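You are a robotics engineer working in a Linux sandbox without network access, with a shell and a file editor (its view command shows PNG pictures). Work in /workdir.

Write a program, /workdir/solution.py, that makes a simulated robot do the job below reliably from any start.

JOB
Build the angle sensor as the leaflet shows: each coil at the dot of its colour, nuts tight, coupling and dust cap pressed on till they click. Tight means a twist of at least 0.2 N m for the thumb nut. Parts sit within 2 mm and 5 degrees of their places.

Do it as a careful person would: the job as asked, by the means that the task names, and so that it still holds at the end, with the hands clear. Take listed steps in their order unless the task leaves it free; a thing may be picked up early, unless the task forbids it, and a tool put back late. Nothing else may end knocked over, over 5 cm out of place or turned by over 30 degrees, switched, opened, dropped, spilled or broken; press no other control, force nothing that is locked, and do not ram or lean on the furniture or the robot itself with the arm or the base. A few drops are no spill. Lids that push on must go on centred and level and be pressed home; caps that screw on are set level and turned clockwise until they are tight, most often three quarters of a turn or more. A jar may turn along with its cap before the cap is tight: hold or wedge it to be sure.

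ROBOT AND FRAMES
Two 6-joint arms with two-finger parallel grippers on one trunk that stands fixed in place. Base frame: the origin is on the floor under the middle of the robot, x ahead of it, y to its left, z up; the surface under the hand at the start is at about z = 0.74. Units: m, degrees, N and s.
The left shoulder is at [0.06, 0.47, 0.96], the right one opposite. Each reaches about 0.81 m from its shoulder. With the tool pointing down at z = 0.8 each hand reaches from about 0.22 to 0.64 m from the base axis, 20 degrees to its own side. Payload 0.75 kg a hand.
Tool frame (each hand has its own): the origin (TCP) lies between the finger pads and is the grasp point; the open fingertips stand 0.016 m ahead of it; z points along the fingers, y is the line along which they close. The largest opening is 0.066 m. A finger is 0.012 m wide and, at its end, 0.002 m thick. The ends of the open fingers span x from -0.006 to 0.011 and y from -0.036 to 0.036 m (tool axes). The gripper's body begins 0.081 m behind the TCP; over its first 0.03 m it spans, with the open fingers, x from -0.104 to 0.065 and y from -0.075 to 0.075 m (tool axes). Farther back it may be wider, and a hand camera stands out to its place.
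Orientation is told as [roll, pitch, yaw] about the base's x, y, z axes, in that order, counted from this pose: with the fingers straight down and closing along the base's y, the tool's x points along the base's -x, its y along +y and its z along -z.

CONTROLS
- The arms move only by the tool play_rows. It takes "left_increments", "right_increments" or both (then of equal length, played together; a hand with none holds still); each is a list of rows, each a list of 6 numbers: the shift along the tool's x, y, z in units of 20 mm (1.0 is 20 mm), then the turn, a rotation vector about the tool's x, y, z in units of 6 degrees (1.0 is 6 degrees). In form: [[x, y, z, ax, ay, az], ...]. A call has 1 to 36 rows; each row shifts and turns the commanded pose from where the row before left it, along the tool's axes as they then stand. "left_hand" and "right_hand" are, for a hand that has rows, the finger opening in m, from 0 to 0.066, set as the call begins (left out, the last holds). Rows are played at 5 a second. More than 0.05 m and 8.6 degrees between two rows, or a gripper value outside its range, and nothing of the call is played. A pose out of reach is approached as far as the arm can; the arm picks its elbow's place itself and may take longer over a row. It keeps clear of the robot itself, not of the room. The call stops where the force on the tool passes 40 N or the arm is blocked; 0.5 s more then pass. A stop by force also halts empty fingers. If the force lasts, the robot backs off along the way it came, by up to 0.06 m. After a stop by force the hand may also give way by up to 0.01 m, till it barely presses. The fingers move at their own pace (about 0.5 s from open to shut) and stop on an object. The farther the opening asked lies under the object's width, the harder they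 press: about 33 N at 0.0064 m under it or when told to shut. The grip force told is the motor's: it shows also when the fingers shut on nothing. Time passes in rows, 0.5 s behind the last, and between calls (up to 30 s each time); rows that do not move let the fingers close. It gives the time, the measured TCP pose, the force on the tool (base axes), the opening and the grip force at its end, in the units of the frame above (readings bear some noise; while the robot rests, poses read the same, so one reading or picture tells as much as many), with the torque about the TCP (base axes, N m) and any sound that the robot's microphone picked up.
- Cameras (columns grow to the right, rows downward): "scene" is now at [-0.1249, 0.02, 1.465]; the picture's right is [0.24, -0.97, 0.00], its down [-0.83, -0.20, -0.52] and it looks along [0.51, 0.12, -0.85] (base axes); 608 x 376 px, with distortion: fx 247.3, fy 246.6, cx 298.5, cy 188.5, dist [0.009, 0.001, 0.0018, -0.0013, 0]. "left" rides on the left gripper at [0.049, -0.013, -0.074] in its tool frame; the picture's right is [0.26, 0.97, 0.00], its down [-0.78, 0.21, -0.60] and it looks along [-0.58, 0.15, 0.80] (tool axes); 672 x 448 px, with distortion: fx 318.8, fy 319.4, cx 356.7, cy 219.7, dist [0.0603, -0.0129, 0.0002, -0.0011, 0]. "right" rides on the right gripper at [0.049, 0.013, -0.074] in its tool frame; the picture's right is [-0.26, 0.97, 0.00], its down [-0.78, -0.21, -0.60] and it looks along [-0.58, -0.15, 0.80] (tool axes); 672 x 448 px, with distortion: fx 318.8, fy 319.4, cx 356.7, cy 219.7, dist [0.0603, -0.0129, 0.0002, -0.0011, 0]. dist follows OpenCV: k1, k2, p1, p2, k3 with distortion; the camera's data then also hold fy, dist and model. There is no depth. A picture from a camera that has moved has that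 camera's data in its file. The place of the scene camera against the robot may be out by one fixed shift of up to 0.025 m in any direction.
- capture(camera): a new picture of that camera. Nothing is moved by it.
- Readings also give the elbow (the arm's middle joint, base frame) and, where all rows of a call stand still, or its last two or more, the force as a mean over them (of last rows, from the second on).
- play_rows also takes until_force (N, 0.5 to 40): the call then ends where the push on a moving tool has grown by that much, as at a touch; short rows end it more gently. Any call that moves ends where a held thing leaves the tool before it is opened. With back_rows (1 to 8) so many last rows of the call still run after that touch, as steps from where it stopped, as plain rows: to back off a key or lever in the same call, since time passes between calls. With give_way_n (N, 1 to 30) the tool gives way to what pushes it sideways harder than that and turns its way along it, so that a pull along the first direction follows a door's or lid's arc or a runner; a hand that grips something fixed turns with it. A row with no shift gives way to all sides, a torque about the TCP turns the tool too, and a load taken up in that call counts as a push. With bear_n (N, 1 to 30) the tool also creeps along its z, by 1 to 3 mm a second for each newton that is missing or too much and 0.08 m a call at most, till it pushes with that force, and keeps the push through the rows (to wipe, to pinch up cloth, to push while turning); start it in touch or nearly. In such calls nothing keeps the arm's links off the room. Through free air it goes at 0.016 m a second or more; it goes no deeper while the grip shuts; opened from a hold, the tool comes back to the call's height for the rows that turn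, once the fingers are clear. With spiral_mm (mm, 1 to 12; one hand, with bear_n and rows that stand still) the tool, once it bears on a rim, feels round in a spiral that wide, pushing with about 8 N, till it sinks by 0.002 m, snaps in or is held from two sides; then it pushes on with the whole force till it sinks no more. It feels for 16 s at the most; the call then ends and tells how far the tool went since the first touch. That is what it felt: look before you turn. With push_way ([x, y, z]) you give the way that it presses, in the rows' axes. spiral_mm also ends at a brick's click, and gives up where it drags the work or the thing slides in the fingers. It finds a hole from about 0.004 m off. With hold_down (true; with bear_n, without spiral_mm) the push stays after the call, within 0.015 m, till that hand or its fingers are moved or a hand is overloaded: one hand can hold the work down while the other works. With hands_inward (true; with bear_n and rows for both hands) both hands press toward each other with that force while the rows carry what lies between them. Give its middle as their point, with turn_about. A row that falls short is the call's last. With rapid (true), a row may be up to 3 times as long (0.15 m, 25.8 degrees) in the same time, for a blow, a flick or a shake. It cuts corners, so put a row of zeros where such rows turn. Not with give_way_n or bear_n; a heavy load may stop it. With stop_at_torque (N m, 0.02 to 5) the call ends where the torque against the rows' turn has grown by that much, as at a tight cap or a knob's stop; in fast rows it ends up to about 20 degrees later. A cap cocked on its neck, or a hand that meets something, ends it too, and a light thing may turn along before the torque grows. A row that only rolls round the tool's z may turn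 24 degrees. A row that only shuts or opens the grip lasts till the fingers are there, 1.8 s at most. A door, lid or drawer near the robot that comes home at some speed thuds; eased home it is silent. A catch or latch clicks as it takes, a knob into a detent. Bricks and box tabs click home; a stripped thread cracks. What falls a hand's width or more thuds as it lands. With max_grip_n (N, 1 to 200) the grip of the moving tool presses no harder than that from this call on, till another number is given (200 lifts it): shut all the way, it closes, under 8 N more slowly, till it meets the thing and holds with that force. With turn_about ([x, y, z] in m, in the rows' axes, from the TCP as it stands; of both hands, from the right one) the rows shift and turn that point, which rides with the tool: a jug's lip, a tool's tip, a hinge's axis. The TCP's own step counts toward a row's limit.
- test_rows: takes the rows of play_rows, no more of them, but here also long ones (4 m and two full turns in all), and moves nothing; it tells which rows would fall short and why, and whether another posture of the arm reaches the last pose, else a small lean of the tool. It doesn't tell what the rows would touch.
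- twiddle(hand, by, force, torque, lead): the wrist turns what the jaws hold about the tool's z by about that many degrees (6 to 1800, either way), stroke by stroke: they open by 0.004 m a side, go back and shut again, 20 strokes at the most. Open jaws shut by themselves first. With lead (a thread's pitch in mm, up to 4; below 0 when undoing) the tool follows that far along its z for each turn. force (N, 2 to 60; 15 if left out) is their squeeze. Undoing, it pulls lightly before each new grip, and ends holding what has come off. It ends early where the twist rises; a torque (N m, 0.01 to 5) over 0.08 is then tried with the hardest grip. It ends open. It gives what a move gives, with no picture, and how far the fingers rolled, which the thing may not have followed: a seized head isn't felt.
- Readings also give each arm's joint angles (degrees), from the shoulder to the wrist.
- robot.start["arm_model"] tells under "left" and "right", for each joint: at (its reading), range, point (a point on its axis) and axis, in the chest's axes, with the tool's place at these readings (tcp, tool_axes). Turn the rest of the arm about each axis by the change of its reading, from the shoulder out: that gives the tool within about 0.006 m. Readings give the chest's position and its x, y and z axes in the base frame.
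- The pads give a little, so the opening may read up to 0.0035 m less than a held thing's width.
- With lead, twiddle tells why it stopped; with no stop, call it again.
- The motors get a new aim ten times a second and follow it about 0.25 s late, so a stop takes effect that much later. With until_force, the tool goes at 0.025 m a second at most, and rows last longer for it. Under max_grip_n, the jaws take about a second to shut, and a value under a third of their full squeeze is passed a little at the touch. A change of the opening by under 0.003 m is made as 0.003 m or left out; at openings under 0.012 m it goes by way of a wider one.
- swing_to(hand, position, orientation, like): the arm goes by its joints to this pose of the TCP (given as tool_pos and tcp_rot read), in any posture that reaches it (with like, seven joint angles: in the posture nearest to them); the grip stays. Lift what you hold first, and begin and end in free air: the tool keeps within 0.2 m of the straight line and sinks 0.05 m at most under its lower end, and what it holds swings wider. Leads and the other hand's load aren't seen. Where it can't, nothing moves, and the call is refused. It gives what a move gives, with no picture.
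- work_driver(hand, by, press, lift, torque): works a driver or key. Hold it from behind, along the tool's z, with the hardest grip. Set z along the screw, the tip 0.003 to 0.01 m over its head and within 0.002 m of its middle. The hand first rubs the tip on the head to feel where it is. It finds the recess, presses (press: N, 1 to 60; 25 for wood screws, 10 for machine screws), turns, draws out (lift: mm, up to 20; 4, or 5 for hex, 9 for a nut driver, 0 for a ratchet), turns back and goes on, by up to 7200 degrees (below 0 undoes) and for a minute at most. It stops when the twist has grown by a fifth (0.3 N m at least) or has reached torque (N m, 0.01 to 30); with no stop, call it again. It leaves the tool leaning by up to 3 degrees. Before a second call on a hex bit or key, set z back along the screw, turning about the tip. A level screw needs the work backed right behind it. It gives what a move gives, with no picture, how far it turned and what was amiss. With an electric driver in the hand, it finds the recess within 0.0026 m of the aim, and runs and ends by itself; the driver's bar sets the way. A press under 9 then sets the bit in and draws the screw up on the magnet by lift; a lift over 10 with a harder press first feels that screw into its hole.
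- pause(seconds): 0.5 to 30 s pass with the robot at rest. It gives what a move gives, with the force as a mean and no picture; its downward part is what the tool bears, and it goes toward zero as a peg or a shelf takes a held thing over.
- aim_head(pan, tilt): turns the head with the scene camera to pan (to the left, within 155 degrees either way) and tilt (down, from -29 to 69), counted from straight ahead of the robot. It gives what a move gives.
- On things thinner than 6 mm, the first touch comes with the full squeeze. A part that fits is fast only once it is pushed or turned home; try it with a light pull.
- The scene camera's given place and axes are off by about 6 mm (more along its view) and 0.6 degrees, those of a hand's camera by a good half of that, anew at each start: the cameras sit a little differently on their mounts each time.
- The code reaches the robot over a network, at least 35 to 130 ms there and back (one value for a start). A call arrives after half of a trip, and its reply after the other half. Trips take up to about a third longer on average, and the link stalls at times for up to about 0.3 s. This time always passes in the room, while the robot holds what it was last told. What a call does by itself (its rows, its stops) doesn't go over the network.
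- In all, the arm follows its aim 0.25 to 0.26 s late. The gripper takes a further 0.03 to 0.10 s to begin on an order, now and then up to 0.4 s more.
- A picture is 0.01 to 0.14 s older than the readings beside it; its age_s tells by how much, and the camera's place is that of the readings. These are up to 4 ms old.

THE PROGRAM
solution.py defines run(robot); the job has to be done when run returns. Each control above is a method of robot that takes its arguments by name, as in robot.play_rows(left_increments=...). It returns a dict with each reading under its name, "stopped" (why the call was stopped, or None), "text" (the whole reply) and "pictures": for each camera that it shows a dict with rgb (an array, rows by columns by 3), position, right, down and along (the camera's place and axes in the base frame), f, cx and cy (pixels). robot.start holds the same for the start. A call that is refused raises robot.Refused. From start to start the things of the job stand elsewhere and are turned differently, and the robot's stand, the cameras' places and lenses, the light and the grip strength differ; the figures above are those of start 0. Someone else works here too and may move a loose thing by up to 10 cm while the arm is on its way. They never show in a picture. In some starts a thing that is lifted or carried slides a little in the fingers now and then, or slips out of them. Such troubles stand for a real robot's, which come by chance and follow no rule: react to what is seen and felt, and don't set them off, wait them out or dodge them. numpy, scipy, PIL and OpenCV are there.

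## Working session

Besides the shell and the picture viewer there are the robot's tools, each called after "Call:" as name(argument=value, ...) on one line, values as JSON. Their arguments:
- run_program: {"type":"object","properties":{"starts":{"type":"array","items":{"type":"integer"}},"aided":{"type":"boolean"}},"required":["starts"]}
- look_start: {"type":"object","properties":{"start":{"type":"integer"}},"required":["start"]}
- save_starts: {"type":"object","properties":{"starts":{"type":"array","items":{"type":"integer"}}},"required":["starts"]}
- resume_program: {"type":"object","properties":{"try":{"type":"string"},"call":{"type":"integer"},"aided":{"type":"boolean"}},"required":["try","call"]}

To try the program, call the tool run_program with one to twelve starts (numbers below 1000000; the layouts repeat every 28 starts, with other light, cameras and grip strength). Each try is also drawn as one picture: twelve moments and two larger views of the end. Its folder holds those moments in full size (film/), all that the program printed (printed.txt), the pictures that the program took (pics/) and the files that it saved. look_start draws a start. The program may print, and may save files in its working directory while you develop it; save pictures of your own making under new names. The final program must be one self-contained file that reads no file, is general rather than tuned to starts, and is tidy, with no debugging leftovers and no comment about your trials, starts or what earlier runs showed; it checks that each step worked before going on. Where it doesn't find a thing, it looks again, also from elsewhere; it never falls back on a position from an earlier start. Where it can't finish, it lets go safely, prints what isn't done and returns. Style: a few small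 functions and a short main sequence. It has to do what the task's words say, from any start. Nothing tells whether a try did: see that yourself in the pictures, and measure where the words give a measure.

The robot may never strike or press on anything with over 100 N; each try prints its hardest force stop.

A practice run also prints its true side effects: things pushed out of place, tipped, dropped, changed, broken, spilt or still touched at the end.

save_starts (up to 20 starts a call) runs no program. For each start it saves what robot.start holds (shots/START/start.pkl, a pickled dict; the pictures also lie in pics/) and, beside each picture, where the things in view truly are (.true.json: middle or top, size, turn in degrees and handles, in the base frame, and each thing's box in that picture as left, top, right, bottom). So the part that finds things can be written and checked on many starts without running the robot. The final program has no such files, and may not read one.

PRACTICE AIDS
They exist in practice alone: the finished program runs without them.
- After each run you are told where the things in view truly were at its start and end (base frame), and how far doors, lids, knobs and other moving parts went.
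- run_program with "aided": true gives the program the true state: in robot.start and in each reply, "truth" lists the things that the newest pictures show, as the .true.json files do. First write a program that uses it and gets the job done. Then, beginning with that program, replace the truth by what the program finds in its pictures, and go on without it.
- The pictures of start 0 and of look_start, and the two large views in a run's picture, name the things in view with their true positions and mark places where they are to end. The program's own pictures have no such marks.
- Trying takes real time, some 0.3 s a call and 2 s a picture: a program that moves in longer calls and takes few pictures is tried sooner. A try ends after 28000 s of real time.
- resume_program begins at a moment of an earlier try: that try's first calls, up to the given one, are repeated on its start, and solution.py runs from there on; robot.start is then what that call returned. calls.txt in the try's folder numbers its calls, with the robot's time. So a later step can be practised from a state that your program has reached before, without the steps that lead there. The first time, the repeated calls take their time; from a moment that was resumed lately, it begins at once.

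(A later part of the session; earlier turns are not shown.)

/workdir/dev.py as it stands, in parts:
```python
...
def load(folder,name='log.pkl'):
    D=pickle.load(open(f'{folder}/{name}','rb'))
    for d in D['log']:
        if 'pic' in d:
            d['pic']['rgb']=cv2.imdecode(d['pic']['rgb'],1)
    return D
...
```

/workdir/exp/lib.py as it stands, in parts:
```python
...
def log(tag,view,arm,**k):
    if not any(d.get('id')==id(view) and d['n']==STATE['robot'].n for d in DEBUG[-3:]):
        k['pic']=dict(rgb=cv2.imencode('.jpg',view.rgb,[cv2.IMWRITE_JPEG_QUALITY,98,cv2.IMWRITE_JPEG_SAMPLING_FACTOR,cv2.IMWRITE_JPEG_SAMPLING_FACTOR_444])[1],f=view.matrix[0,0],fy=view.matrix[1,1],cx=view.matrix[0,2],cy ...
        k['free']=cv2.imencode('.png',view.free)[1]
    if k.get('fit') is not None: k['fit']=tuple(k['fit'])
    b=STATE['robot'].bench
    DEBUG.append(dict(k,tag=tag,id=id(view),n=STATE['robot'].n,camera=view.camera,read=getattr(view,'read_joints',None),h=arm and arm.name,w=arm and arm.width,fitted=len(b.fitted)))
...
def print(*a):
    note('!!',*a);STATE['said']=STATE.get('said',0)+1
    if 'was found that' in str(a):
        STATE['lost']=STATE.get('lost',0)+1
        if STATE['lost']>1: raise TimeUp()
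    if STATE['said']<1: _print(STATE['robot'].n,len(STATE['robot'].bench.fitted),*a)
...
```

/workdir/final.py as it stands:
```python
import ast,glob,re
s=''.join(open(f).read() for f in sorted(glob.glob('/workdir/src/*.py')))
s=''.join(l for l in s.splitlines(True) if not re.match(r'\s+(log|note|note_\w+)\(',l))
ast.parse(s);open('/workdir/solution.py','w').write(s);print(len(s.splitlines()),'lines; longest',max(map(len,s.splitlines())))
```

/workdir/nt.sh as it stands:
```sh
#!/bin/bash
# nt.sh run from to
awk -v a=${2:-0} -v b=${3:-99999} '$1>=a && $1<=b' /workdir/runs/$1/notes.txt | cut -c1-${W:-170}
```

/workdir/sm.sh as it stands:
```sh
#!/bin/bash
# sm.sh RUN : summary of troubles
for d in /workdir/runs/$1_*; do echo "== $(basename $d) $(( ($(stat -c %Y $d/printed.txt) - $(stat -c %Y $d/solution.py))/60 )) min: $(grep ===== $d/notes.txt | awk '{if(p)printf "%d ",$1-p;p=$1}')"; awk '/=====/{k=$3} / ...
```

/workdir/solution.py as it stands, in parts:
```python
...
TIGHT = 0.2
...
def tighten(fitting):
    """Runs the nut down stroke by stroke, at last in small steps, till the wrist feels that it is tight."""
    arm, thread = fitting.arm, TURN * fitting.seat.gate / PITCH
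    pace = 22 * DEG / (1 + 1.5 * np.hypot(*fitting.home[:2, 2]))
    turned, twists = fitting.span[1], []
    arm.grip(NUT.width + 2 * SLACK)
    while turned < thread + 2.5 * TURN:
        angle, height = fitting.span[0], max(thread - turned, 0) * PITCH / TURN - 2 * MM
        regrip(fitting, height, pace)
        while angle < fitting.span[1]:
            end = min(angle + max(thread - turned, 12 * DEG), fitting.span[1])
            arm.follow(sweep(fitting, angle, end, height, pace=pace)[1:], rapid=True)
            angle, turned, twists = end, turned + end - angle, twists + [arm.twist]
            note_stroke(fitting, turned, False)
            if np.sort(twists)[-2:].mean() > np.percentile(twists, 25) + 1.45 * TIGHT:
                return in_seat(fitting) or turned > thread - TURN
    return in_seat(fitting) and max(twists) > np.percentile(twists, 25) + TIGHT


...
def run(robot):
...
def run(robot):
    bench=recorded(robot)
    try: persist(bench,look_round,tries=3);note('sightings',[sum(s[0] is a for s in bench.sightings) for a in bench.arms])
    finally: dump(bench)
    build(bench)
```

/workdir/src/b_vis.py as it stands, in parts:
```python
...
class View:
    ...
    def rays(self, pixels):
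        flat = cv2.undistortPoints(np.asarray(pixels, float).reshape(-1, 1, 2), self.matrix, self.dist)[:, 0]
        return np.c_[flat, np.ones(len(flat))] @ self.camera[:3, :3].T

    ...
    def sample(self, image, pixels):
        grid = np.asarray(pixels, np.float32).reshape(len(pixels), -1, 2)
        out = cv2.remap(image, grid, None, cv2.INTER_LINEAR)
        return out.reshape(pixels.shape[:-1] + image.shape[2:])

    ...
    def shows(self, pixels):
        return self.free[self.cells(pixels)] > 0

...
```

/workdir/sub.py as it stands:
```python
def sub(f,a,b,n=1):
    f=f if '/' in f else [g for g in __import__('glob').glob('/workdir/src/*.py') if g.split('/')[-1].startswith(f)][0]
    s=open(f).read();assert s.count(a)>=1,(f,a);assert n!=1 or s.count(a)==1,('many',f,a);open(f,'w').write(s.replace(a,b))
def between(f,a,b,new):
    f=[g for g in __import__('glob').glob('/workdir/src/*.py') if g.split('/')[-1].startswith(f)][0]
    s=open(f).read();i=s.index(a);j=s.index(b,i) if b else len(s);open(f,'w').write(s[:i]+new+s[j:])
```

```bash
cd /workdir && ./sm.sh 058; ls runs/058_start99 | head -50
```

```text
== 058_start100 54 min: 49 26 21 25 24 24 24 25 24 26 30 29 30 41 118 95 84 23 
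== 058_start102 49 min: 35 21 21 26 22 23 24 20 26 28 30 35 31 39 100 96 64 25 
    581 1x 15:  the part slipped out of the fingers
    772 2x 18:  BASE MOVED
== 058_start105 47 min: 82 26 21 23 25 21 22 23 29 36 24 36 48 48 56 58 60 25 
== 058_start109 49 min: 39 21 21 21 20 23 21 21 27 25 28 30 27 39 81 62 83 26 
== 058_start110 47 min: 36 28 23 26 22 24 20 19 25 26 22 27 86 38 93 63 66 24 
== 058_start85 49 min: 58 22 22 20 34 22 23 27 24 24 22 60 30 47 106 59 64 18 
    418 1x 11:  The circuit board is not in its seat yet.
== 058_start86 55 min: 38 22 27 24 25 31 47 24 27 24 25 33 54 64 102 83 55 22 
    232 1x 5:  something is in the way of the fingers
    265 1x 6:  the part slipped out of the fingers
    449 1x 12:  the part slipped out of the fingers
== 058_start88 48 min: 43 26 25 21 21 25 20 35 27 25 21 54 45 41 87 62 87 21 
== 058_start91 56 min: 47 31 33 39 28 45 30 25 47 26 27 32 35 42 129 99 65 34 
== 058_start99 45 min: 37 25 20 24 29 27 21 22 24 20 24 37 27 93 68 72 64 22 
    454 1x 13:  the part slipped out of the fingers
calls.txt
ck121.pkl
ck146.pkl
ck166.pkl
ck190.pkl
ck219.pkl
ck246.pkl
ck267.pkl
ck289.pkl
ck313.pkl
ck333.pkl
ck357.pkl
ck394.pkl
ck421.pkl
ck514.pkl
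ck582.pkl
ck654.pkl
ck718.pkl
ck740.pkl
ck776.pkl
ck84.pkl
film
film.png
log.pkl
notes.txt
pics
printed.txt
solution.py
```

View /workdir/runs/058_start99/film.png

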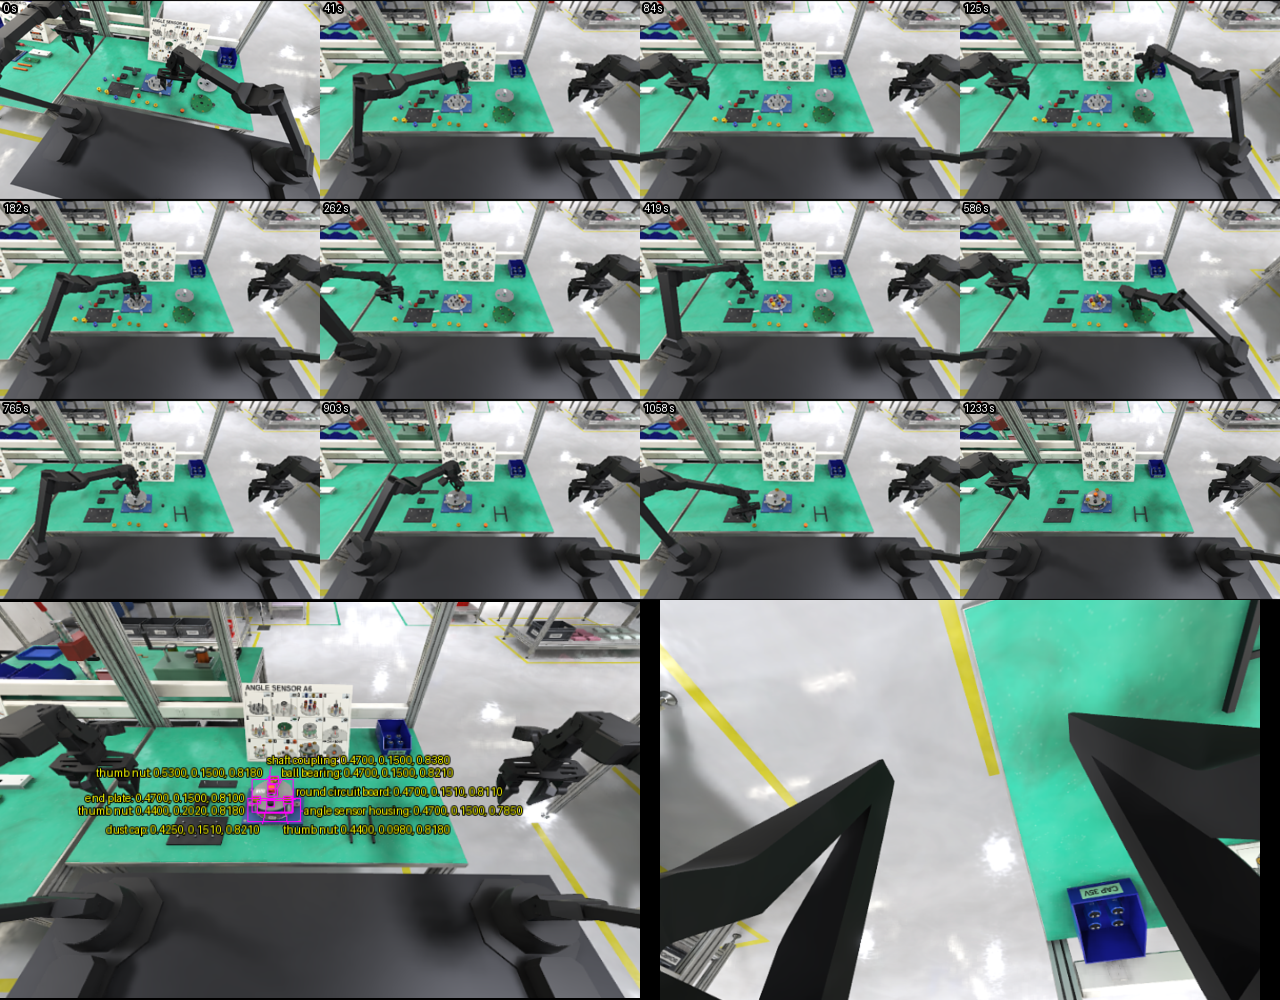

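```bash
cd /workdir && grep -H STOP runs/058_*/notes.txt | cut -c1-200; head -c 1500 runs/058_start99/calls.txt; echo; tail -5 runs/058_start99/calls.txt | cut -c1-300; cat runs/058_start99/printed.txt; cat > t70.py <<'EOF'
import pickle,glob,sys,re,collections
for d in sorted(glob.glob(f'runs/{sys.argv[1]}_*')):
    L=pickle.load(open(d+'/log.pkl','rb'));st=[(int(l.split()[0]),int(l.split()[2])) for l in open(d+'/notes.txt') if '=====' in l]
    def step(n): return max([k for m,k in st if m<n]+[-1])
    print(d[5:],[(step(c['n']),c['n'],c['reply']['heard'][:24]) for c in L['calls'] if c['reply'].get('heard')])
    tq=collections.defaultdict(list)
    for l in open(d+'/notes.txt'):
        if ' stroke ' in l: w=l.split();tq[step(int(w[0]))].append((int(w[2]),float(w[w.index('tq')+1]),w[-1]))
    for k,v in tq.items(): print('    ',k,v[-4:])
EOF
python t70.py 058
```

```text
runs/058_start100/notes.txt:132 STOP stopped in row 3 (left hand): the force on the tool passed its limit at 46 N (the readings are from after the 
runs/058_start102/notes.txt:581 STOP stopped in row 6 (right hand): the held thing left the tool; the commanded pose is now the measured one
runs/058_start86/notes.txt:265 STOP stopped in row 5 (left hand): the held thing left the tool; the commanded pose is now the measured one
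runs/058_start86/notes.txt:449 STOP stopped in row 5 (right hand): the held thing left the tool; the commanded pose is now the measured one
runs/058_start99/notes.txt:454 STOP stopped in row 5 (left hand): the held thing left the tool; the commanded pose is now the measured one
runs/058_start99/notes.txt:671 STOP stopped in row 6 (left hand): the force on the tool passed its limit at 40 N (the readings are from after the 
1 1.1 s swing_to
2 3.6 s swing_to
3 4.8 s aim_head
4 4.8 s capture
5 8.4 s play_rows
6 8.4 s capture
7 14.6 s play_rows
8 14.6 s capture
9 17.9 s play_rows
10 17.9 s capture
11 21.0 s play_rows
12 21.0 s capture
13 29.3 s play_rows
14 30.9 s play_rows
15 31.0 s capture
16 33.2 s play_rows
17 33.3 s capture
18 35.9 s play_rows
19 35.9 s capture
20 38.8 s play_rows
21 38.8 s capture
22 41.1 s play_rows
23 41.2 s capture
24 45.9 s play_rows
25 50.4 s play_rows
26 50.5 s capture
27 56.6 s play_rows
28 56.6 s capture
29 58.5 s play_rows
30 58.5 s capture
31 60.7 s play_rows
32 60.7 s capture
33 63.1 s play_rows
34 63.1 s capture
35 70.4 s play_rows
36 70.5 s capture
37 73.5 s play_rows
38 73.6 s capture
39 76.0 s play_rows
40 76.0 s capture
41 79.0 s play_rows
42 79.0 s capture
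43 84.5 s play_rows
44 86.5 s play_rows
45 86.5 s capture
46 88.9 s play_rows
47 88.9 s capture
48 91.0 s play_rows
49 91.0 s capture
50 93.4 s play_rows
51 93.5 s capture
52 95.1 s play_rows
53 95.2 s capture
54 96.9 s play_rows
55 97.0 s capture
56 99.9 s play_rows
57 100.0 s capture
58 101.8 s play_rows
59 101.8 s capture
60 104.6 s play_rows
61 104.6 s capture
62 108.3 s play_rows
63 108.3 s capture
64 110.9 s play_rows
65 110.9 s capture
66 113.3 s play_rows
67 115.9 s play_rows
68 115.9 s capture
69 118.1 s play_rows
70 118.1 s capture
71 119.9 s play_rows
72 119.9 s capture
73 122.3 s play_rows
74 122.3 s capture
75 124.9 s play_rows
76 124.9 s capture
77 127.1 s play_rows
78 127.2 s capture
79 129.9
773 1227.6 s play_rows
774 1229.2 s play_rows
775 1230.1 s play_rows
776 1230.2 s capture
777 1233.4 s play_rows
fitted 19 cpu 87 rss [330, 239]
058_start100 [(17, 800, 'snap'), (18, 823, 'snap')]
     14 [(2024, 0.02, '(0.819,-48.0,0)'), (2036, 0.05, '(0.818,-60.0,0)'), (2048, 0.22, '(0.818,-71.0,0)'), (2060, 0.31, '(0.818,-79.0,0)')]
     15 [(2004, 0.11, '(0.819,63.0,0)'), (2016, 0.08, '(0.818,51.0,0)'), (2028, 0.32, '(0.818,40.0,0)'), (2028, 0.32, '(0.818,39.0,0)')]
     16 [(2024, 0.11, '0.11'), (2036, 0.26, '0.26'), (2048, 0.41, '0.41'), (2060, 0.4, '0.4')]
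058_start102 [(17, 752, 'snap'), (18, 792, 'snap')]
     14 [(2008, 0.05, '(0.819,73.0,0)'), (2020, 0.16, '(0.818,63.0,0)'), (2032, 0.23, '(0.818,54.0,0)'), (2044, 0.41, '(0.818,45.0,0)')]
     15 [(2004, 0.11, '0.11'), (2016, 0.19, '0.19'), (2028, 0.36, '0.36'), (2040, 0.45, '0.45')]
     16 [(2024, 0.32, '(0.818,-110.0,0)'), (2036, 0.32, '(0.818,-117.0,0)'), (2048, 0.37, '(0.818,-118.0,0)'), (2060, 0.55, '(0.818,-125.0,0)')]
058_start105 [(17, 749, 'snap'), (18, 773, 'snap')]
     14 [(1992, 0.04, '(0.819,-31.0,0)'), (2004, 0.1, '(0.818,-43.0,0)'), (2016, 0.25, '(0.818,-54.0,0)'), (2028, 0.42, '(0.818,-65.0,0)')]
     15 [(2016, 0.2, '(0.818,-146.0,0)'), (2028, 0.26, '(0.818,-156.0,0)'), (2040, 0.3, '(0.818,-156.0,0)'), (2052, 0.46, '(0.818,-164.0,0)')]
     16 [(2016, 0.05, '0.05'), (2028, 0.04, '0.04'), (2040, 0.23, '0.23'), (2052, 0.38, '0.38')]
058_start109 [(17, 700, 'snap'), (18, 727, 'snap')]
     14 [(2024, 0.22, '(0.818,-55.0,0)'), (2036, 0.17, '(0.818,-59.0,0)'), (2048, 0.32, '(0.818,-68.0,0)'), (2060, 0.42, '(0.818,-77.0,0)')]
     15 [(2016, 0.1, '0.1'), (2028, 0.21, '0.21'), (2040, 0.34, '0.34'), (2052, 0.48, '0.48')]
     16 [(2048, 0.16, '(0.818,-42.0,0)'), (2060, 0.25, '(0.818,-52.0,0)'), (2072, 0.37, '(0.818,-61.0,0)'), (2084, 0.52, '(0.818,-70.0,0)')]
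058_start110 [(17, 748, 'snap'), (18, 769, 'snap')]
     14 [(2016, 0.28, '0.28'), (2028, 0.27, '0.27'), (2040, 0.16, '0.16'), (2052, 0.42, '0.42')]
     15 [(2016, 0.13, '(0.818,-111.0,0)'), (2028, 0.26, '(0.818,-123.0,0)'), (2040, 0.43, '(0.818,-134.0,0)'), (2052, 0.43, '(0.818,-140.0,0)')]
     16 [(2016, 0.13, '(0.819,5.0,0)'), (2028, 0.15, '(0.818,-7.0,0)'), (2040, 0.3, '(0.818,-19.0,0)'), (2052, 0.49, '(0.818,-28.0,0)')]
058_start85 [(17, 766, 'snap'), (18, 789, 'snap')]
     14 [(2024, 0.05, '(0.819,3.0,0)'), (2036, 0.12, '(0.818,-7.0,0)'), (2048, 0.27, '(0.818,-17.0,0)'), (2060, 0.37, '(0.818,-26.0,0)')]
     15 [(2016, 0.16, '(0.819,-73.0,0)'), (2028, 0.29, '(0.818,-85.0,0)'), (2040, 0.41, '(0.818,-96.0,0)'), (2052, 0.51, '(0.818,-104.0,0)')]
     16 [(2004, 0.16, '0.16'), (2016, 0.26, '0.26'), (2028, 0.4, '0.4'), (2040, 0.46, '0.46')]
058_start86 [(17, 813, 'snap'), (18, 851, 'snap')]
     14 [(2044, 0.2, '0.2'), (2056, 0.18, '0.18'), (2068, 0.29, '0.29'), (2080, 0.38, '0.38')]
     15 [(2004, 0.14, '(0.818,-22.0,0)'), (2008, 0.24, '(0.818,-25.0,0)'), (2020, 0.39, '(0.818,-37.0,0)'), (2032, 0.43, '(0.818,-46.0,0)')]
     16 [(2004, 0.14, '(0.818,42.0,0)'), (2016, 0.22, '(0.818,30.0,0)'), (2028, 0.4, '(0.818,19.0,0)'), (2040, 0.41, '(0.818,11.0,0)')]
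058_start88 [(17, 763, 'snap'), (18, 786, 'snap')]
     14 [(2004, 0.17, '(0.818,-103.0,0)'), (2016, 0.22, '(0.818,-115.0,0)'), (2028, 0.32, '(0.818,-126.0,0)'), (2040, 0.29, '(0.818,-130.0,0)')]
     15 [(2004, 0.17, '(0.819,-23.0,0)'), (2016, 0.17, '(0.818,-35.0,0)'), (2028, 0.34, '(0.818,-47.0,0)'), (2040, 0.54, '(0.818,-56.0,0)')]
     16 [(2072, 0.15, '0.15'), (2084, 0.3, '0.3'), (2096, 0.41, '0.41'), (2108, 0.45, '0.45')]
058_start91 [(17, 891, 'snap'), (18, 916, 'snap')]
     14 [(2012, 0.02, '(0.819,135.0,0)'), (2024, 0.09, '(0.818,122.0,0)'), (2036, 0.24, '(0.818,111.0,0)'), (2048, 0.43, '(0.818,102.0,0)')]
     15 [(1980, 0.06, '(0.818,-71.0,0)'), (1992, 0.21, '(0.818,-82.0,0)'), (2004, 0.35, '(0.818,-93.0,0)'), (2008, 0.42, '(0.818,-96.0,0)')]
     16 [(2004, 0.15, '0.15'), (2016, 0.25, '0.25'), (2028, 0.4, '0.4'), (2040, 0.47, '0.47')]
058_start99 [(17, 735, 'snap'), (18, 771, 'snap')]
     14 [(2016, 0.25, '0.25'), (2028, 0.38, '0.38'), (2040, 0.31, '0.31'), (2052, 0.48, '0.48')]
     15 [(2036, 0.16, '(0.818,-176.0,0)'), (2048, 0.27, '(0.818,174.0,0)'), (2060, 0.46, '(0.818,165.0,0)'), (2072, 0.57, '(0.818,157.0,0)')]
     16 [(2016, 0.12, '(0.818,51.0,0)'), (2028, 0.16, '(0.818,42.0,0)'), (2040, 0.39, '(0.818,33.0,0)'), (2048, 0.43, '(0.818,27.0,0)')]
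```

```bash
cd /workdir && cat > t71.py <<'EOF'
import glob,sys,collections,numpy as np
import cv2
rows=[]
for d in sorted(sum((glob.glob(f'runs/{r}_*') for r in sys.argv[1:]),[])):
    k=None;tq=collections.defaultdict(list)
    for l in open(d+'/notes.txt'):
        w=l.split()
        if '=====' in l: k=int(w[2])
        if ' stroke ' in l: tq[k].append((int(w[2]),float(w[w.index('tq')+1]),eval(w[-1]) if w[-1][0]=='(' else None))
    for k,v in tq.items():
        if len(v)>8 and v[-1][0]>1900 and all(x[2] for x in v[-6:]):
            base=[x[1] for x in v if 200<x[0]<1960]
            tail=[x for x in v if x[0]>=1940 and x[2]]
            a=-np.degrees(np.unwrap(np.radians([x[2][1] for x in tail])));a-=a[-1]
            rows.append((d[5:],k,np.mean(base),np.std(base),a,np.array([x[1] for x in tail])-np.mean(base),np.array([x[2][0] for x in tail])))
for slope in(.006,.007,.008,.009,.01,.011,.012,.014):
    E=[];F=[]
    for r in rows:
        c=[(np.mean((np.maximum(0,f+slope*r[4])-r[5])**2),f) for f in np.arange(0,.9,.01)];E.append(min(c)[0]);F.append(min(c)[1])
    print(slope,round(np.sqrt(np.mean(E)),4),np.sort(F)[:10].round(2),np.median(F),max(F))
print(len(rows),'base',np.percentile([r[2] for r in rows],[0,10,50,90,100]).round(2),'sd',np.median([r[3] for r in rows]))
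im=np.full((600,1000,3),255,np.uint8)
for r in rows:
    i=np.flatnonzero(r[6]<.8185)
    if len(i) and i[0]>0:
        a0=(r[4][i[0]]+r[4][i[0]-1])/2;P=np.c_[400+(r[4]-a0)*8,500-r[5]*800].astype(int);cv2.polylines(im,[P],False,(180,180,180),1);cv2.circle(im,tuple(map(int,P[-1])),3,(0,0,255),-1)
for t in(0,.2,.4): cv2.line(im,(0,int(500-t*800)),(1000,int(500-t*800)),(255,0,0),1)
for a in(0,20,40): cv2.line(im,(400+a*8,0),(400+a*8,600),(255,0,0),1)
cv2.imwrite('v/a.png',im)
EOF
python t71.py 050 053 057 058; ./nt.sh 058_start99 655 680; ./nt.sh 058_start100 110 136;  ./nt.sh 058_start102 745 798
```

```text
0.006 0.0535 [0.2  0.21 0.22 0.23 0.23 0.24 0.24 0.24 0.24 0.24] 0.28 0.36
0.007 0.0489 [0.2  0.22 0.24 0.24 0.24 0.25 0.25 0.25 0.25 0.26] 0.3 0.38
0.008 0.0458 [0.21 0.22 0.25 0.25 0.26 0.26 0.26 0.27 0.27 0.27] 0.31 0.41000000000000003
0.009 0.0437 [0.22 0.23 0.25 0.26 0.26 0.27 0.27 0.27 0.28 0.28] 0.325 0.43
0.01 0.0425 [0.24 0.24 0.26 0.27 0.27 0.28 0.28 0.28 0.29 0.3 ] 0.34 0.42
0.011 0.042 [0.23 0.24 0.26 0.28 0.28 0.29 0.29 0.29 0.3  0.3 ] 0.35000000000000003 0.44
0.012 0.042 [0.24 0.25 0.26 0.27 0.29 0.3  0.3  0.3  0.31 0.31] 0.36 0.45
0.014 0.0429 [0.24 0.26 0.27 0.28 0.28 0.28 0.3  0.3  0.32 0.33] 0.375 0.44
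64 base [-0.07 -0.01  0.07  0.11  0.12] sd 0.028692569759197893
656 loose 0.69 0 [-5.7,-1.6,1.6,-2.0,21.1,80.9]
656 route thumb nut 1 left 0.12 5.0 0.07 0.05090068
656 travel 1 1 -3.0
658 loose 0.77 0 [3.1,1.7,1.7,10.9,-16.0,-7.5]
658 route thumb nut 1 left 0.04 0.0 0.02 0.023527391
658 travel 1 1 -3.0
660 loose 0.72 0 [0.2,-0.8,-2.0,-2.8,1.2,-0.1]
663 gripped 24.5 [0.3,-0.1,-1.0] q3 131.45
665 held 0.74 67 [-1.1,0.1,0.6,-0.9,0.1,-0.0]
665 arc [-72.0,140.0]
665 travel 1 1 -3.0
668 held 0.7 67 [-0.0,0.0,0.3,-0.0,0.1,0.0]
668 sensor 0.58 288 [-0.3,0.1,-0.3,-0.0,0.0,0.1]
668   true-mine [-0.0,0.6,-0.0] tilt 3 0.3
671 STOP stopped in row 6 (left hand): the force on the tool passed its limit at 40 N (the readings are from after the 
671  peck 0 [0.3,0.1] -0.0 dz 0.5
672  stroke 140 [-0.3,-1.0,5.7] tq 0.14 (0.824,114.0,0)
677   back [4.4,-2.1,12.7] (0.824,114.0,0)
680  stroke 352 [-0.0,0.5,4.3] tq 0.1 (0.823,-97.0,0)
110 held 0.56 176 [0.2,0.1,1.1,-0.3,1.9,0.4]
110 sensor 0.57 436 [-0.5,0.3,-0.7,0.3,-0.1,0.1]
110   true-mine [-0.9,0.7,1.8] tilt 1 1.9
112 rim 4.8
113  peck 0 [0.6,-0.2] -0.0 dz -1.2
118 sensor 0.7 644 [-0.4,0.3,-0.7,0.3,-0.0,0.1]
118 SEATED? 0.32 166 [0.2,-0.4,0.1,0.2,0.2,0.0] free 0.61 168 [-0.1,-0.0,2.9,2.7,1.7,0.0] true [-0.6,0.8,5.7] 2
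118 travel 1 1 -3.0
123 press 4 [-0.7,-0.7,5.3]  l 0.7 20
124 press 8 [-1.2,-0.4,3.8]  l 0.7 20
125 press 12 [-1.1,-0.3,3.5]  l 0.7 20
126 press 16 [-1.1,-0.2,3.4]  l 0.7 20
127 press 20 [-0.9,-0.2,3.1]  l 0.7 20
128 press 24 [-0.2,-0.6,1.9]  l 0.7 20
129 press 28 [0.0,-0.6,1.3]  l 0.7 20
130 press 32 [0.0,-0.5,1.4]  l 0.7 20
131 press 35 [0.1,-0.4,1.3]  l 0.7 20
132 STOP stopped in row 3 (left hand): the force on the tool passed its limit at 46 N (the readings are from after the 
136 sensor 0.78 525 [-0.7,0.8,-0.5,0.2,-0.1,-0.1]
136 SEATED? 0.68 132 [-0.3,0.2,-0.1,-0.1,-0.2,-0.0] free 0.73 135 [0.3,-0.4,-1.3,-1.7,-1.4,-0.1] true [0.8,-0.8,0.5] 0
136 ===== 1 yellow coil t 233 cpu 34 rss [329,214]
136 route yellow coil 1 left 1.19 30.0 0.05 1.1353556
136 travel 1 1 -3.07
747 held 0.76 42 [-0.1,0.0,0.2,-0.4,-0.6,0.3]
747 sensor 0.58 376 [-0.3,0.1,-1.1,-0.4,-0.2,-0.0]
749  peck 0 [-0.2,0.7] -0.0 dz 0.4
750  peck 1 [-0.4,0.9] 0.0 dz 0.4
751  peck 2 [0.8,-0.2] -0.0 dz -7.9
751 bear 10 [0.0,0.0,2.1] 
757 sensor 0.68 666 [-0.5,0.1,-0.7,-0.4,-0.3,-0.2]
757 SEATED? 0.73 74 [0.8,0.2,0.2,-0.1,0.2,-0.0] free 0.77 74 [0.4,-0.2,0.8,-0.7,1.6,0.1] true None None
757 ===== 18 coupling t 1168 cpu 74 rss [355,268]
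757 route coupling 1 left 0.21 10.0 0.06 0.15531008
757 travel 1 1 -3.0
758 travel 1 1 -3.0
760 loose 0.96 0 [1.9,-1.2,-5.4,1.2,-1.2,-0.1]
767 gripped 23.0 [-0.3,-0.0,0.0] q3 63.18
769 held 0.79 50 [-0.1,0.3,1.1,0.7,0.4,-0.2]
769 travel 1 1 -3.07
772 held 0.79 49 [-0.3,-0.1,0.5,-0.2,-0.5,0.1]
772 sensor 0.57 472 [-1.5,1.6,-2.9,0.5,-0.0,0.2]
772 !! BASE MOVED
774  peck 0 [0.3,-0.1] -0.0 dz 1.7
775  peck 1 [-0.1,0.2] 0.0 dz 1.7
776  peck 2 [0.2,-0.0] 0.0 dz 1.7
777  peck 3 [-0.4,-0.0] 0.0 dz 1.6
778  peck 4 [-1.3,-0.3] 0.0 dz 1.4
779  peck 5 [1.1,-0.6] 0.0 dz 1.7
781 held 0.72 50 [0.1,0.1,-0.0,-1.0,2.2,0.4]
781 sensor 0.61 422 [1.6,-1.8,1.3,0.2,-0.3,0.1]
781 !! BASE MOVED
783  peck 6 [-1.0,1.2] 0.0 dz -2.8
783 bear 10 [0.0,0.0,7.2] 
786 held 0.73 49 [-0.0,0.1,-0.1,-0.1,-0.0,0.1]
786 sensor 0.63 455 [-0.8,1.0,-0.6,0.3,-0.2,0.1]
789  peck 0 [0.3,-0.1] 0.0 dz -2.8
789 bear 10 [0.0,0.0,6.2] 
790 bear 15 [0.3,-0.1,4.4] 
791 bear 20 [0.4,-0.4,3.4] 
797 sensor 0.67 543 [-0.5,0.9,-0.7,0.3,-0.1,-0.0]
797 SEATED? 0.88 83 [-0.3,-0.0,-0.1,-0.3,-0.2,-0.0] free 0.89 83 [-0.2,-0.2,-0.3,-0.8,-0.4,-0.0] true None None
797 travel 1 1 -3.0
```

View /workdir/v/a.png

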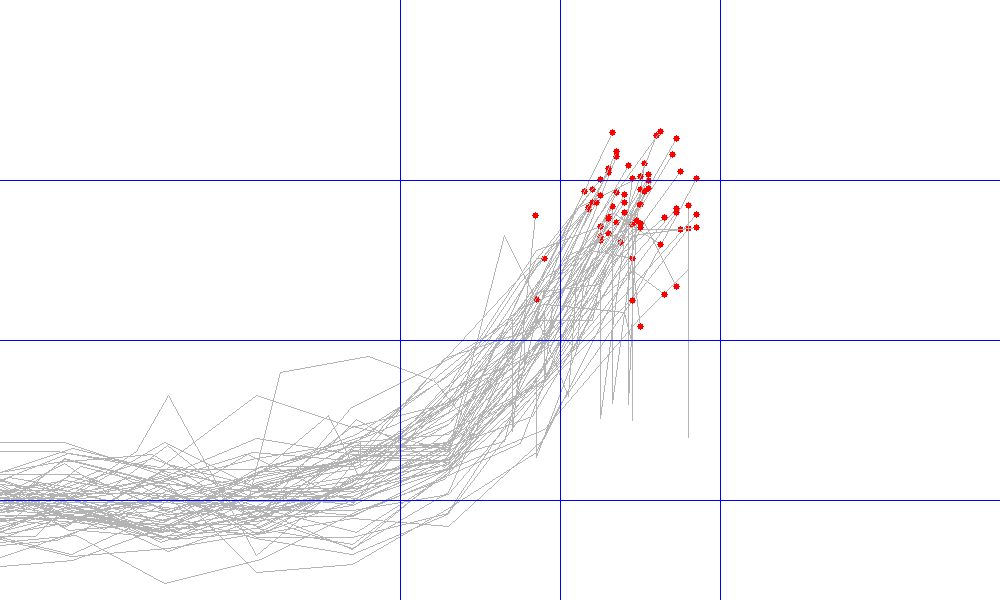

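```bash
cd /workdir && cat > ed.py <<'EOF'
from sub import *
sub('i','1.45 * TIGHT','1.55 * TIGHT')
EOF
python ed.py; python final.py; cat > lint.py <<'EOF'
import ast,re,builtins
s=open('/workdir/solution.py').read();T=ast.parse(s)
loads={n.id for n in ast.walk(T) if isinstance(n,ast.Name) and isinstance(n.ctx,ast.Load)}
attrs={n.attr for n in ast.walk(T) if isinstance(n,ast.Attribute) and isinstance(n.ctx,ast.Load)}
defined=set(dir(builtins))
for n in ast.walk(T):
    if isinstance(n,(ast.FunctionDef,ast.ClassDef)):
        defined.add(n.name)
        if n.name not in loads|attrs and not n.name.startswith('__'): print('unused def',n.name)
    if isinstance(n,ast.arg): defined.add(n.arg)
    if isinstance(n,ast.ExceptHandler): defined.add(n.name)
    if isinstance(n,ast.alias):
        k=n.asname or n.name;defined.add(k)
        if k not in loads: print('unused import',k)
    if isinstance(n,ast.Name) and isinstance(n.ctx,ast.Store):
        defined.add(n.id)
        if n.id not in loads and n.id!='_': print('unused name',n.id,n.lineno)
    if isinstance(n,ast.Attribute) and isinstance(n.ctx,ast.Store) and n.attr not in attrs: print('unused attr',n.attr,n.lineno)
    if isinstance(n,ast.FunctionDef):
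        l={m.id for m in ast.walk(n) if isinstance(m,ast.Name) and isinstance(m.ctx,ast.Load)}
        for k in {m.id for m in ast.walk(n) if isinstance(m,ast.Name) and isinstance(m.ctx,ast.Store)}|{a.arg for a in n.args.args}:
            if k not in l and k not in('_','self'): print('unused local',n.name,k)
print('undefined',loads-defined)
EOF
python lint.py; cat src/a_geom.py src/b_vis.py
```

```text
2124 lines; longest 142
unused def run
unused def at_height
undefined set()
import contextlib
import copy
import functools
import itertools
from collections import namedtuple

import cv2
import numpy as np
from scipy.ndimage import maximum_filter1d
from scipy.optimize import least_squares
from scipy.sparse.csgraph import dijkstra
from scipy.spatial.transform import Rotation

MM = 0.001
DEG = np.pi / 180
UP = np.array([0.0, 0.0, 1.0])


class Mishap(Exception):
    """A step did not work and is to be tried afresh."""


class Slip(Mishap):
    """The held part has left the fingers."""


# ---------------------------------------------------------------- poses

def turn(vector):
    return cv2.Rodrigues(np.asarray(vector, float))[0]


def turn_of(matrix):
    return Rotation.from_matrix(matrix).as_rotvec()


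def rot_y(angle):
    return turn([0, angle, 0])


def rot_z(angle):
    return turn([0, 0, angle])


def pose(place=(0, 0, 0), axes=np.eye(3)):
    out = np.eye(4)
    out[:3, :3], out[:3, 3] = axes, place
    return out


def inv(a):
    return pose(-a[:3, :3].T @ a[:3, 3], a[:3, :3].T)


def carry(a, points):
    return np.asarray(points) @ a[:3, :3].T + a[:3, 3]


def shifted(a, by):
    return pose(a[:3, 3] + by, a[:3, :3])


def nudged(a, step):
    """The pose shifted by step[:3] and turned about its own origin by step[3:]."""
    return pose(a[:3, 3] + step[:3], turn(step[3:]) @ a[:3, :3])


def step_between(a, b):
    return np.r_[b[:3, 3] - a[:3, 3], turn_of(b[:3, :3] @ a[:3, :3].T)]


def unit(v):
    return v / np.maximum(np.linalg.norm(v, axis=-1, keepdims=True), 1e-12)


def polar(radius, degrees):
    return radius * np.cos(degrees * DEG), radius * np.sin(degrees * DEG)


def yaw_of(a):
    return np.arctan2(a[1, 0], a[0, 0])


def wrap(angle):
    return (angle + np.pi) % (2 * np.pi) - np.pi


# ---------------------------------------------------------------- shapes and their outlines

def tube(radius, z0, z1, at=(0, 0), bore=0.0, edges="tbs"):
    """An upright tube in mm. edges: t top rim, b bottom rim, s sides, i and j the bore's rims."""
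    return at[0] * MM, at[1] * MM, z0 * MM, z1 * MM, radius * MM, bore * MM, edges


def ring(radius, z, at=(0, 0)):
    return at[0] * MM, at[1] * MM, z * MM, radius * MM


def polygon(corners, z):
    points = [np.array([x, y, z]) * MM for x, y in corners]
    return list(zip(points, points[1:] + points[:1]))


class Shape:
    """A rigid thing made of upright tubes, with further circles and lines that show on it."""

    def __init__(self, tubes, rings=(), lines=()):
        self.pieces = list(tubes), list(rings), list(lines)
        self.tubes = np.array([t[:6] for t in tubes])
        rings, sides = list(rings), []
        for x, y, z0, z1, radius, bore, edges in tubes:
            rims = {"t": (z1, radius), "b": (z0, radius), "i": (z1, bore), "j": (z0, bore)}
            rings += [(x, y) + rims[e] for e in edges if e in rims]
            if "s" in edges:
                count = int(np.clip((z1 - z0) / (1.7 * MM), 1, 24))
                heights = z0 + (np.arange(count) + 0.5) / count * (z1 - z0)
                sides += [(x, y, z, radius, way) for z in heights for way in (-1, 1)]
        self.sides = np.array(sides).reshape(-1, 5)
        points, ways = [], []
        for x, y, z, radius in rings:
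            count = int(np.clip(radius / (0.27 * MM), 16, 110))
            a = (np.arange(count) + 0.5) / count * 2 * np.pi
            points.append(np.c_[x + radius * np.cos(a), y + radius * np.sin(a), z + 0 * a])
            ways.append(np.c_[-np.sin(a), np.cos(a), 0 * a])
        for start, end in lines:
            count = int(np.clip(np.linalg.norm(end - start) / (3.1 * MM), 3, 36))
            points.append(start + np.outer((np.arange(count) + 0.5) / count, end - start))
            ways.append(np.tile(unit(end - start), (count, 1)))
        self.points, self.ways = np.vstack(points), np.vstack(ways)
        x, y, z0, z1, radius, _ = self.tubes.T
        self.middle = np.array([0, 0, (z0.min() + z1.max()) / 2])
        self.size = np.hypot(np.hypot(x, y) + radius, np.maximum(z1 - self.middle[2], self.middle[2] - z0)).max()

    def joined(self, other, by):
        """This shape with another one set upright on it."""
        tubes, rings, lines = other.pieces
        return Shape(self.pieces[0] + [(t[0] + by[0], t[1] + by[1], t[2] + by[2], t[3] + by[2]) + t[4:] for t in tubes],
                     self.pieces[1] + [(r[0] + by[0], r[1] + by[1], r[2] + by[2], r[3]) for r in rings],
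                     self.pieces[2] + [(a + by, b + by) for a, b in lines])

    def gap(self, points):
        """The distance from each point, given in the shape's frame, to the nearest tube."""
        x, y, z0, z1, radius, _ = self.tubes.T
        side = np.hypot(points[..., 0, None] - x, points[..., 1, None] - y) - radius
        end = np.maximum(z0 - points[..., 2, None], points[..., 2, None] - z1)
        outside = np.hypot(np.maximum(side, 0), np.maximum(end, 0))
        return (outside + np.minimum(np.maximum(side, end), 0)).min(-1)

    def lowest(self, place):
        """The height of the shape's lowest point in this pose."""
        x, y, z0, z1, radius, _ = self.tubes.T
        ends = carry(place, np.c_[np.r_[x, x], np.r_[y, y], np.r_[z0, z1]])
        return (ends[:, 2] - np.r_[radius, radius] * np.hypot(*place[:2, 2])).min()

    def outline(self, eye):
        """Points on the edges as seen from eye, and the edges' directions there."""
        away = eye[:2] - self.sides[:, :2]
        radius = self.sides[:, 3]
        spread = np.arccos(np.minimum(radius / np.maximum(np.linalg.norm(away, axis=1), 1e-9), 1))
        a = np.arctan2(away[:, 1], away[:, 0]) + self.sides[:, 4] * spread
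        sides = self.sides[:, :3] + radius[:, None] * np.c_[np.cos(a), np.sin(a), 0 * a]
        return np.vstack([self.points, sides]), np.vstack([self.ways, np.tile(UP, (len(a), 1))])

    def hides(self, eye, points, grow):
        """Which points the tubes, made larger by grow, hide from eye."""
        ray = points - eye
        x, y, z0, z1, radius, bore = (c[None, :] for c in self.tubes.T)
        dx, dy, dz = (np.where(abs(c) < 1e-9, 1e-9, c)[:, None] for c in ray.T)
        low, high = (z0 - grow - eye[2]) / dz, (z1 + grow - eye[2]) / dz
        flat = dx * dx + dy * dy
        middle = ((x - eye[0]) * dx + (y - eye[1]) * dy) / flat
        miss = (x - eye[0]) ** 2 + (y - eye[1]) ** 2 - middle ** 2 * flat
        outer = np.sqrt(np.maximum((radius + grow) ** 2 - miss, 0) / flat)
        inner = np.sqrt(np.maximum(np.where(bore > 0, bore - grow, 0) ** 2 - miss, 0) / flat)
        enter = np.maximum(np.maximum(np.minimum(low, high), middle - outer), 0)
        leave = np.minimum(np.minimum(np.maximum(low, high), middle + outer), 1)
        return ((enter < leave) & ((enter < middle - inner) | (leave > middle + inner))).any(1)


OTHER, MAT, GREEN, DARK, PALE, RED, ORANGE, YELLOW, BLUE = range(9)


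def colour_classes(rgb):
    """A colour class for each pixel; brightness and the hue of green are taken relative to the table's mat."""
    hue, saturation, value = cv2.split(cv2.cvtColor(rgb / 255, cv2.COLOR_RGB2HSV))
    mat = (abs(hue - 160) < 12) & (saturation > 0.4)
    mat_hue, mat_value = (np.median(hue[mat]), np.median(value[mat])) if mat.mean() > 0.05 else (158, 0.75)
    grey = saturation < 0.27
    return np.select(
        [(value < 0.16) | grey & (value < 0.57 * mat_value), grey, abs(hue - mat_hue - 6) < 15, (hue > 95) & (hue < 160),
         (hue > 200) & (hue < 260), (hue < 12) | (hue > 335), hue < 33, hue < 75],
        [DARK, PALE, MAT, GREEN, BLUE, RED, ORANGE, YELLOW], OTHER).astype(np.uint8)


def camera_pose(picture):
    axes = np.stack([picture["right"], picture["down"], picture["along"]], 1)
    return pose(picture["position"], turn(turn_of(axes)))


class View:
    """A picture, the pose of its camera, and the part of it that the fingers leave free."""

    def __init__(self, picture, camera):
        self.rgb, self.camera = picture["rgb"], camera
        self.matrix = np.array([[picture["f"], 0, picture["cx"]], [0, picture["fy"], picture["cy"]], [0, 0, 1]])
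        self.dist = np.asarray(picture["dist"], float)
        self.free = np.zeros(self.rgb.shape[:2], np.uint8)
        self.free[3:-3, 3:-3] = 1
        smooth = cv2.GaussianBlur(self.rgb.astype(np.float32), (0, 0), 0.7)
        self.slopes = [cv2.Scharr(smooth, cv2.CV_32F, 1 - k, k).astype(np.int16) for k in (0, 1)]
        self.classes = colour_classes(smooth)

    def pixels(self, points, camera=None):
        """Where the points show; those behind the camera land outside the picture."""
        local = carry(inv(self.camera if camera is None else camera), points)
        depth = np.maximum(local[..., 2], 1e-3)
        x, y = np.clip(local[..., 0] / depth, -1.9, 1.9), np.clip(local[..., 1] / depth, -1.9, 1.9)
        k1, k2, p1, p2, _ = self.dist
        r2 = x * x + y * y
        gain = 1 + k1 * r2 + k2 * np.minimum(r2, 3) ** 2
        u = x * gain + 2 * p1 * x * y + p2 * (r2 + 2 * x * x)
        v = y * gain + p1 * (r2 + 2 * y * y) + 2 * p2 * x * y
        out = np.stack([u, v], -1) * self.matrix.diagonal()[:2] + self.matrix[:2, 2]
        return np.where(local[..., 2:] > 0.01, out, -1e3)

    def rays(self, pixels):
        flat = cv2.undistortPoints(np.asarray(pixels, float).reshape(-1, 1, 2), self.matrix, self.dist)[:, 0]
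        return np.c_[flat, np.ones(len(flat))] @ self.camera[:3, :3].T

    def at_height(self, pixels, z):
        rays, eye = self.rays(pixels), self.camera[:3, 3]
        return eye + rays * ((z - eye[2]) / np.minimum(rays[:, 2], -1e-3))[:, None]

    def sample(self, image, pixels):
        grid = np.asarray(pixels, np.float32).reshape(len(pixels), -1, 2)
        out = cv2.remap(image, grid, None, cv2.INTER_LINEAR)
        return out.reshape(pixels.shape[:-1] + image.shape[2:])

    def cells(self, pixels):
        u, v = np.moveaxis(np.rint(pixels).astype(int), -1, 0)
        return np.clip(v, 0, self.free.shape[0] - 1), np.clip(u, 0, self.free.shape[1] - 1)

    def shows(self, pixels):
        return self.free[self.cells(pixels)] > 0

    def colours(self, points):
        """The colour class in which each point shows, or -1 where the picture does not reach."""
        cells = self.cells(self.pixels(points))
        return np.where(self.free[cells] > 0, self.classes[cells].astype(int), -1)

    def edge_strength(self, pixels, normals):
        """How much more the colour changes across the expected edge than along it."""
        gx, gy = (self.sample(s, pixels) / np.float32(32) for s in self.slopes)
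        nx, ny = normals.T[..., None, None].astype(np.float32)
        across = np.linalg.norm(gx * nx + gy * ny, axis=-1)
        along = np.linalg.norm(gx * ny - gy * nx, axis=-1)
        return np.maximum(across - along, 0)


Edges = namedtuple("Edges", "points pixels normals index")
Fit = namedtuple("Fit", "pose score count information")


def visible_edges(view, shape, place, others=()):
    """The edges of a shape at this place that the picture should show."""
    eye = view.camera[:3, 3]
    own_eye = carry(inv(place), eye)
    points, ways = shape.outline(own_eye)
    world = carry(place, points)
    pixels = view.pixels(world)
    index = np.flatnonzero(view.shows(pixels))
    index = index[~shape.hides(own_eye, points[index], -0.15 * MM)]
    for other, other_place in others:
        back = inv(other_place)
        index = index[~other.hides(carry(back, eye), carry(back, world[index]), 0.6 * MM)]
    way = view.pixels(carry(place, points[index] + 0.2 * MM * ways[index])) - pixels[index]
    return Edges(world[index], pixels[index], unit(way[:, ::-1] * [1, -1]), index)


def find_edges(view, edges, reach):
    """For each expected edge point, the offset in pixels to the likeliest edge and its weight."""
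    offsets = np.arange(-reach - 0.5, reach + 0.6, 0.5)
    strength = view.edge_strength(edges.pixels[:, None] + offsets[:, None] * edges.normals[:, None], edges.normals)
    middle = strength[:, 1:-1]
    peak = (middle >= strength[:, :-2]) & (middle > strength[:, 2:])
    merit = peak * middle / (middle + 6) * np.exp(-0.5 * (offsets[1:-1] / (0.8 * reach)) ** 2)
    best = merit.argmax(1)
    rows = np.arange(len(best))
    a, b, c = (strength[rows, best + k] for k in range(3))
    offset = offsets[best + 1] + 0.25 * np.clip((a - c) / np.minimum(a - 2 * b + c, -1e-6), -1, 1)
    return offset, peak[rows, best] * b * b / (b * b + 25)


def edge_gains(view, edges, centre):
    """Pixels that each edge point moves across its edge per shift and per turn about centre."""
    local = carry(inv(view.camera), edges.points)
    scale = view.matrix[0, 0] / local[:, 2:]
    push = np.c_[edges.normals, -(edges.normals * local[:, :2]).sum(1) / local[:, 2]] * scale
    push = push @ view.camera[:3, :3].T
    return np.c_[push, np.cross(edges.points - centre, push)]


def fit_shape(views, shape, guess, spread, others=(), reaches=(6, 4, 3, 2, 2, 1.5), start=None):
    """Pulls a shape onto the edges in the pictures. spread is the covariance of the guess."""
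    prior = np.linalg.inv(spread)
    place, information = guess if start is None else start, prior
    for reach in reaches:
        seen = [(view, visible_edges(view, shape, place, others)) for view in views]
        found = [find_edges(view, edges, reach) + (edge_gains(view, edges, place[:3, 3]),)
                 for view, edges in seen if len(edges.index) >= 8]
        if not found:
            return Fit(guess, 0.0, 0, prior)
        offset, weight, gains = (np.concatenate(column) for column in zip(*found))
        drift, step = step_between(guess, place), np.zeros(6)
        for width in (0.7 * reach, 0.4 * reach, 0.3 * reach):
            trust = weight / (1 + ((offset - gains @ step) / width) ** 2) ** 2
            trust *= 0.5 / max(0.3 * reach, 0.5) ** 2
            information = prior + gains.T @ (trust[:, None] * gains)
            step = np.linalg.solve(information, gains.T @ (trust * offset) - prior @ drift)
        place = nudged(place, step)
    score = np.mean(weight / (1 + ((offset - gains @ step) / 0.8) ** 4))
    return Fit(place, score, len(offset), information)


def likely_shifts(view, edges, reach, count):
    """The shifts of the picture, within reach pixels, at which the edges fit best."""
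    stride = max(1.0, reach / 22)
    line = np.arange(-reach, reach + 0.1, stride)
    shifts = np.stack(np.meshgrid(line, line), -1).reshape(-1, 2)
    pick = np.linspace(0, len(edges.index) - 1, min(len(edges.index), 120)).astype(int)
    strength = view.edge_strength(edges.pixels[pick, None] + shifts, edges.normals[pick])
    merit = (strength / (strength + 4)).mean(0).reshape(len(line), -1)
    peaks = np.flatnonzero(merit == cv2.dilate(merit, np.ones((5, 5))))
    return shifts[peaks[np.argsort(-merit.ravel()[peaks])[:count]]]


def search_shape(view, shape, guess, spread, others=(), reach=20, count=3, reaches=(4, 3, 2, 2, 1.5)):
    """As fit_shape, from a guess that may be out by up to reach pixels."""
    edges = visible_edges(view, shape, guess, others)
    if len(edges.index) < 8:
        return Fit(guess, 0.0, 0, np.linalg.inv(spread))
    gains = edge_gains(view, edges, guess[:3, 3])
    solve = np.linalg.solve(np.linalg.inv(spread) + gains.T @ gains, gains.T)
    fits = [fit_shape([view], shape, guess, spread, others, reaches, nudged(guess, solve @ (edges.normals @ shift)))
            for shift in likely_shifts(view, edges, reach, count)]
    return max(fits, key=lambda fit: fit.score * min(1, fit.count / (0.7 * len(edges.index))))


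def spread_of(shift_mm, turn_deg, axes=np.eye(3), lever=np.zeros(3)):
    """Covariance of a pose that may shift along and turn about these axes; lever leads from the pivot to it."""
    frame = np.kron(np.eye(2), axes)
    frame[:3, 3:] = np.cross(lever, np.eye(3)) @ axes
    sigma = np.r_[np.broadcast_to(shift_mm, 3) * MM, np.broadcast_to(turn_deg, 3) * DEG]
    return frame @ np.diag(sigma ** 2) @ frame.T
```

```bash
cd /workdir && cat > ed.py <<'EOF'
from sub import *
import re
s=open('src/b_vis.py').read()
a=s.index('    def rays(self, pixels):');b=s.index('    def sample(self, image, pixels):')
open('src/b_vis.py','w').write(s[:a]+s[b:])
s=open('src/a_geom.py').read()
open('src/a_geom.py','w').write('''"""Builds the angle sensor as its leaflet shows.

Both arms are calibrated on the sensor's base and the parts are found with the hand cameras. Each part is then
fetched, lined up by sight, felt onto its guide and checked in its seat. The main sequence is run(), at the end.
"""
'''+s)
EOF
python ed.py; python final.py; python lint.py; grep -n -i "note\|log(\|debug\|start [0-9]" solution.py; cp solution.py final_v1.py
```

```text
2121 lines; longest 142
unused def run
undefined set()
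842:    blueness = np.clip(np.log(blue / np.maximum(red, green)) / 0.1 - 1, -1, 1)
857:    """Looks at the base with a camera whose pose is still uncertain and notes what it sees."""
1506:    """Notes that something stands under the fingertips."""
```

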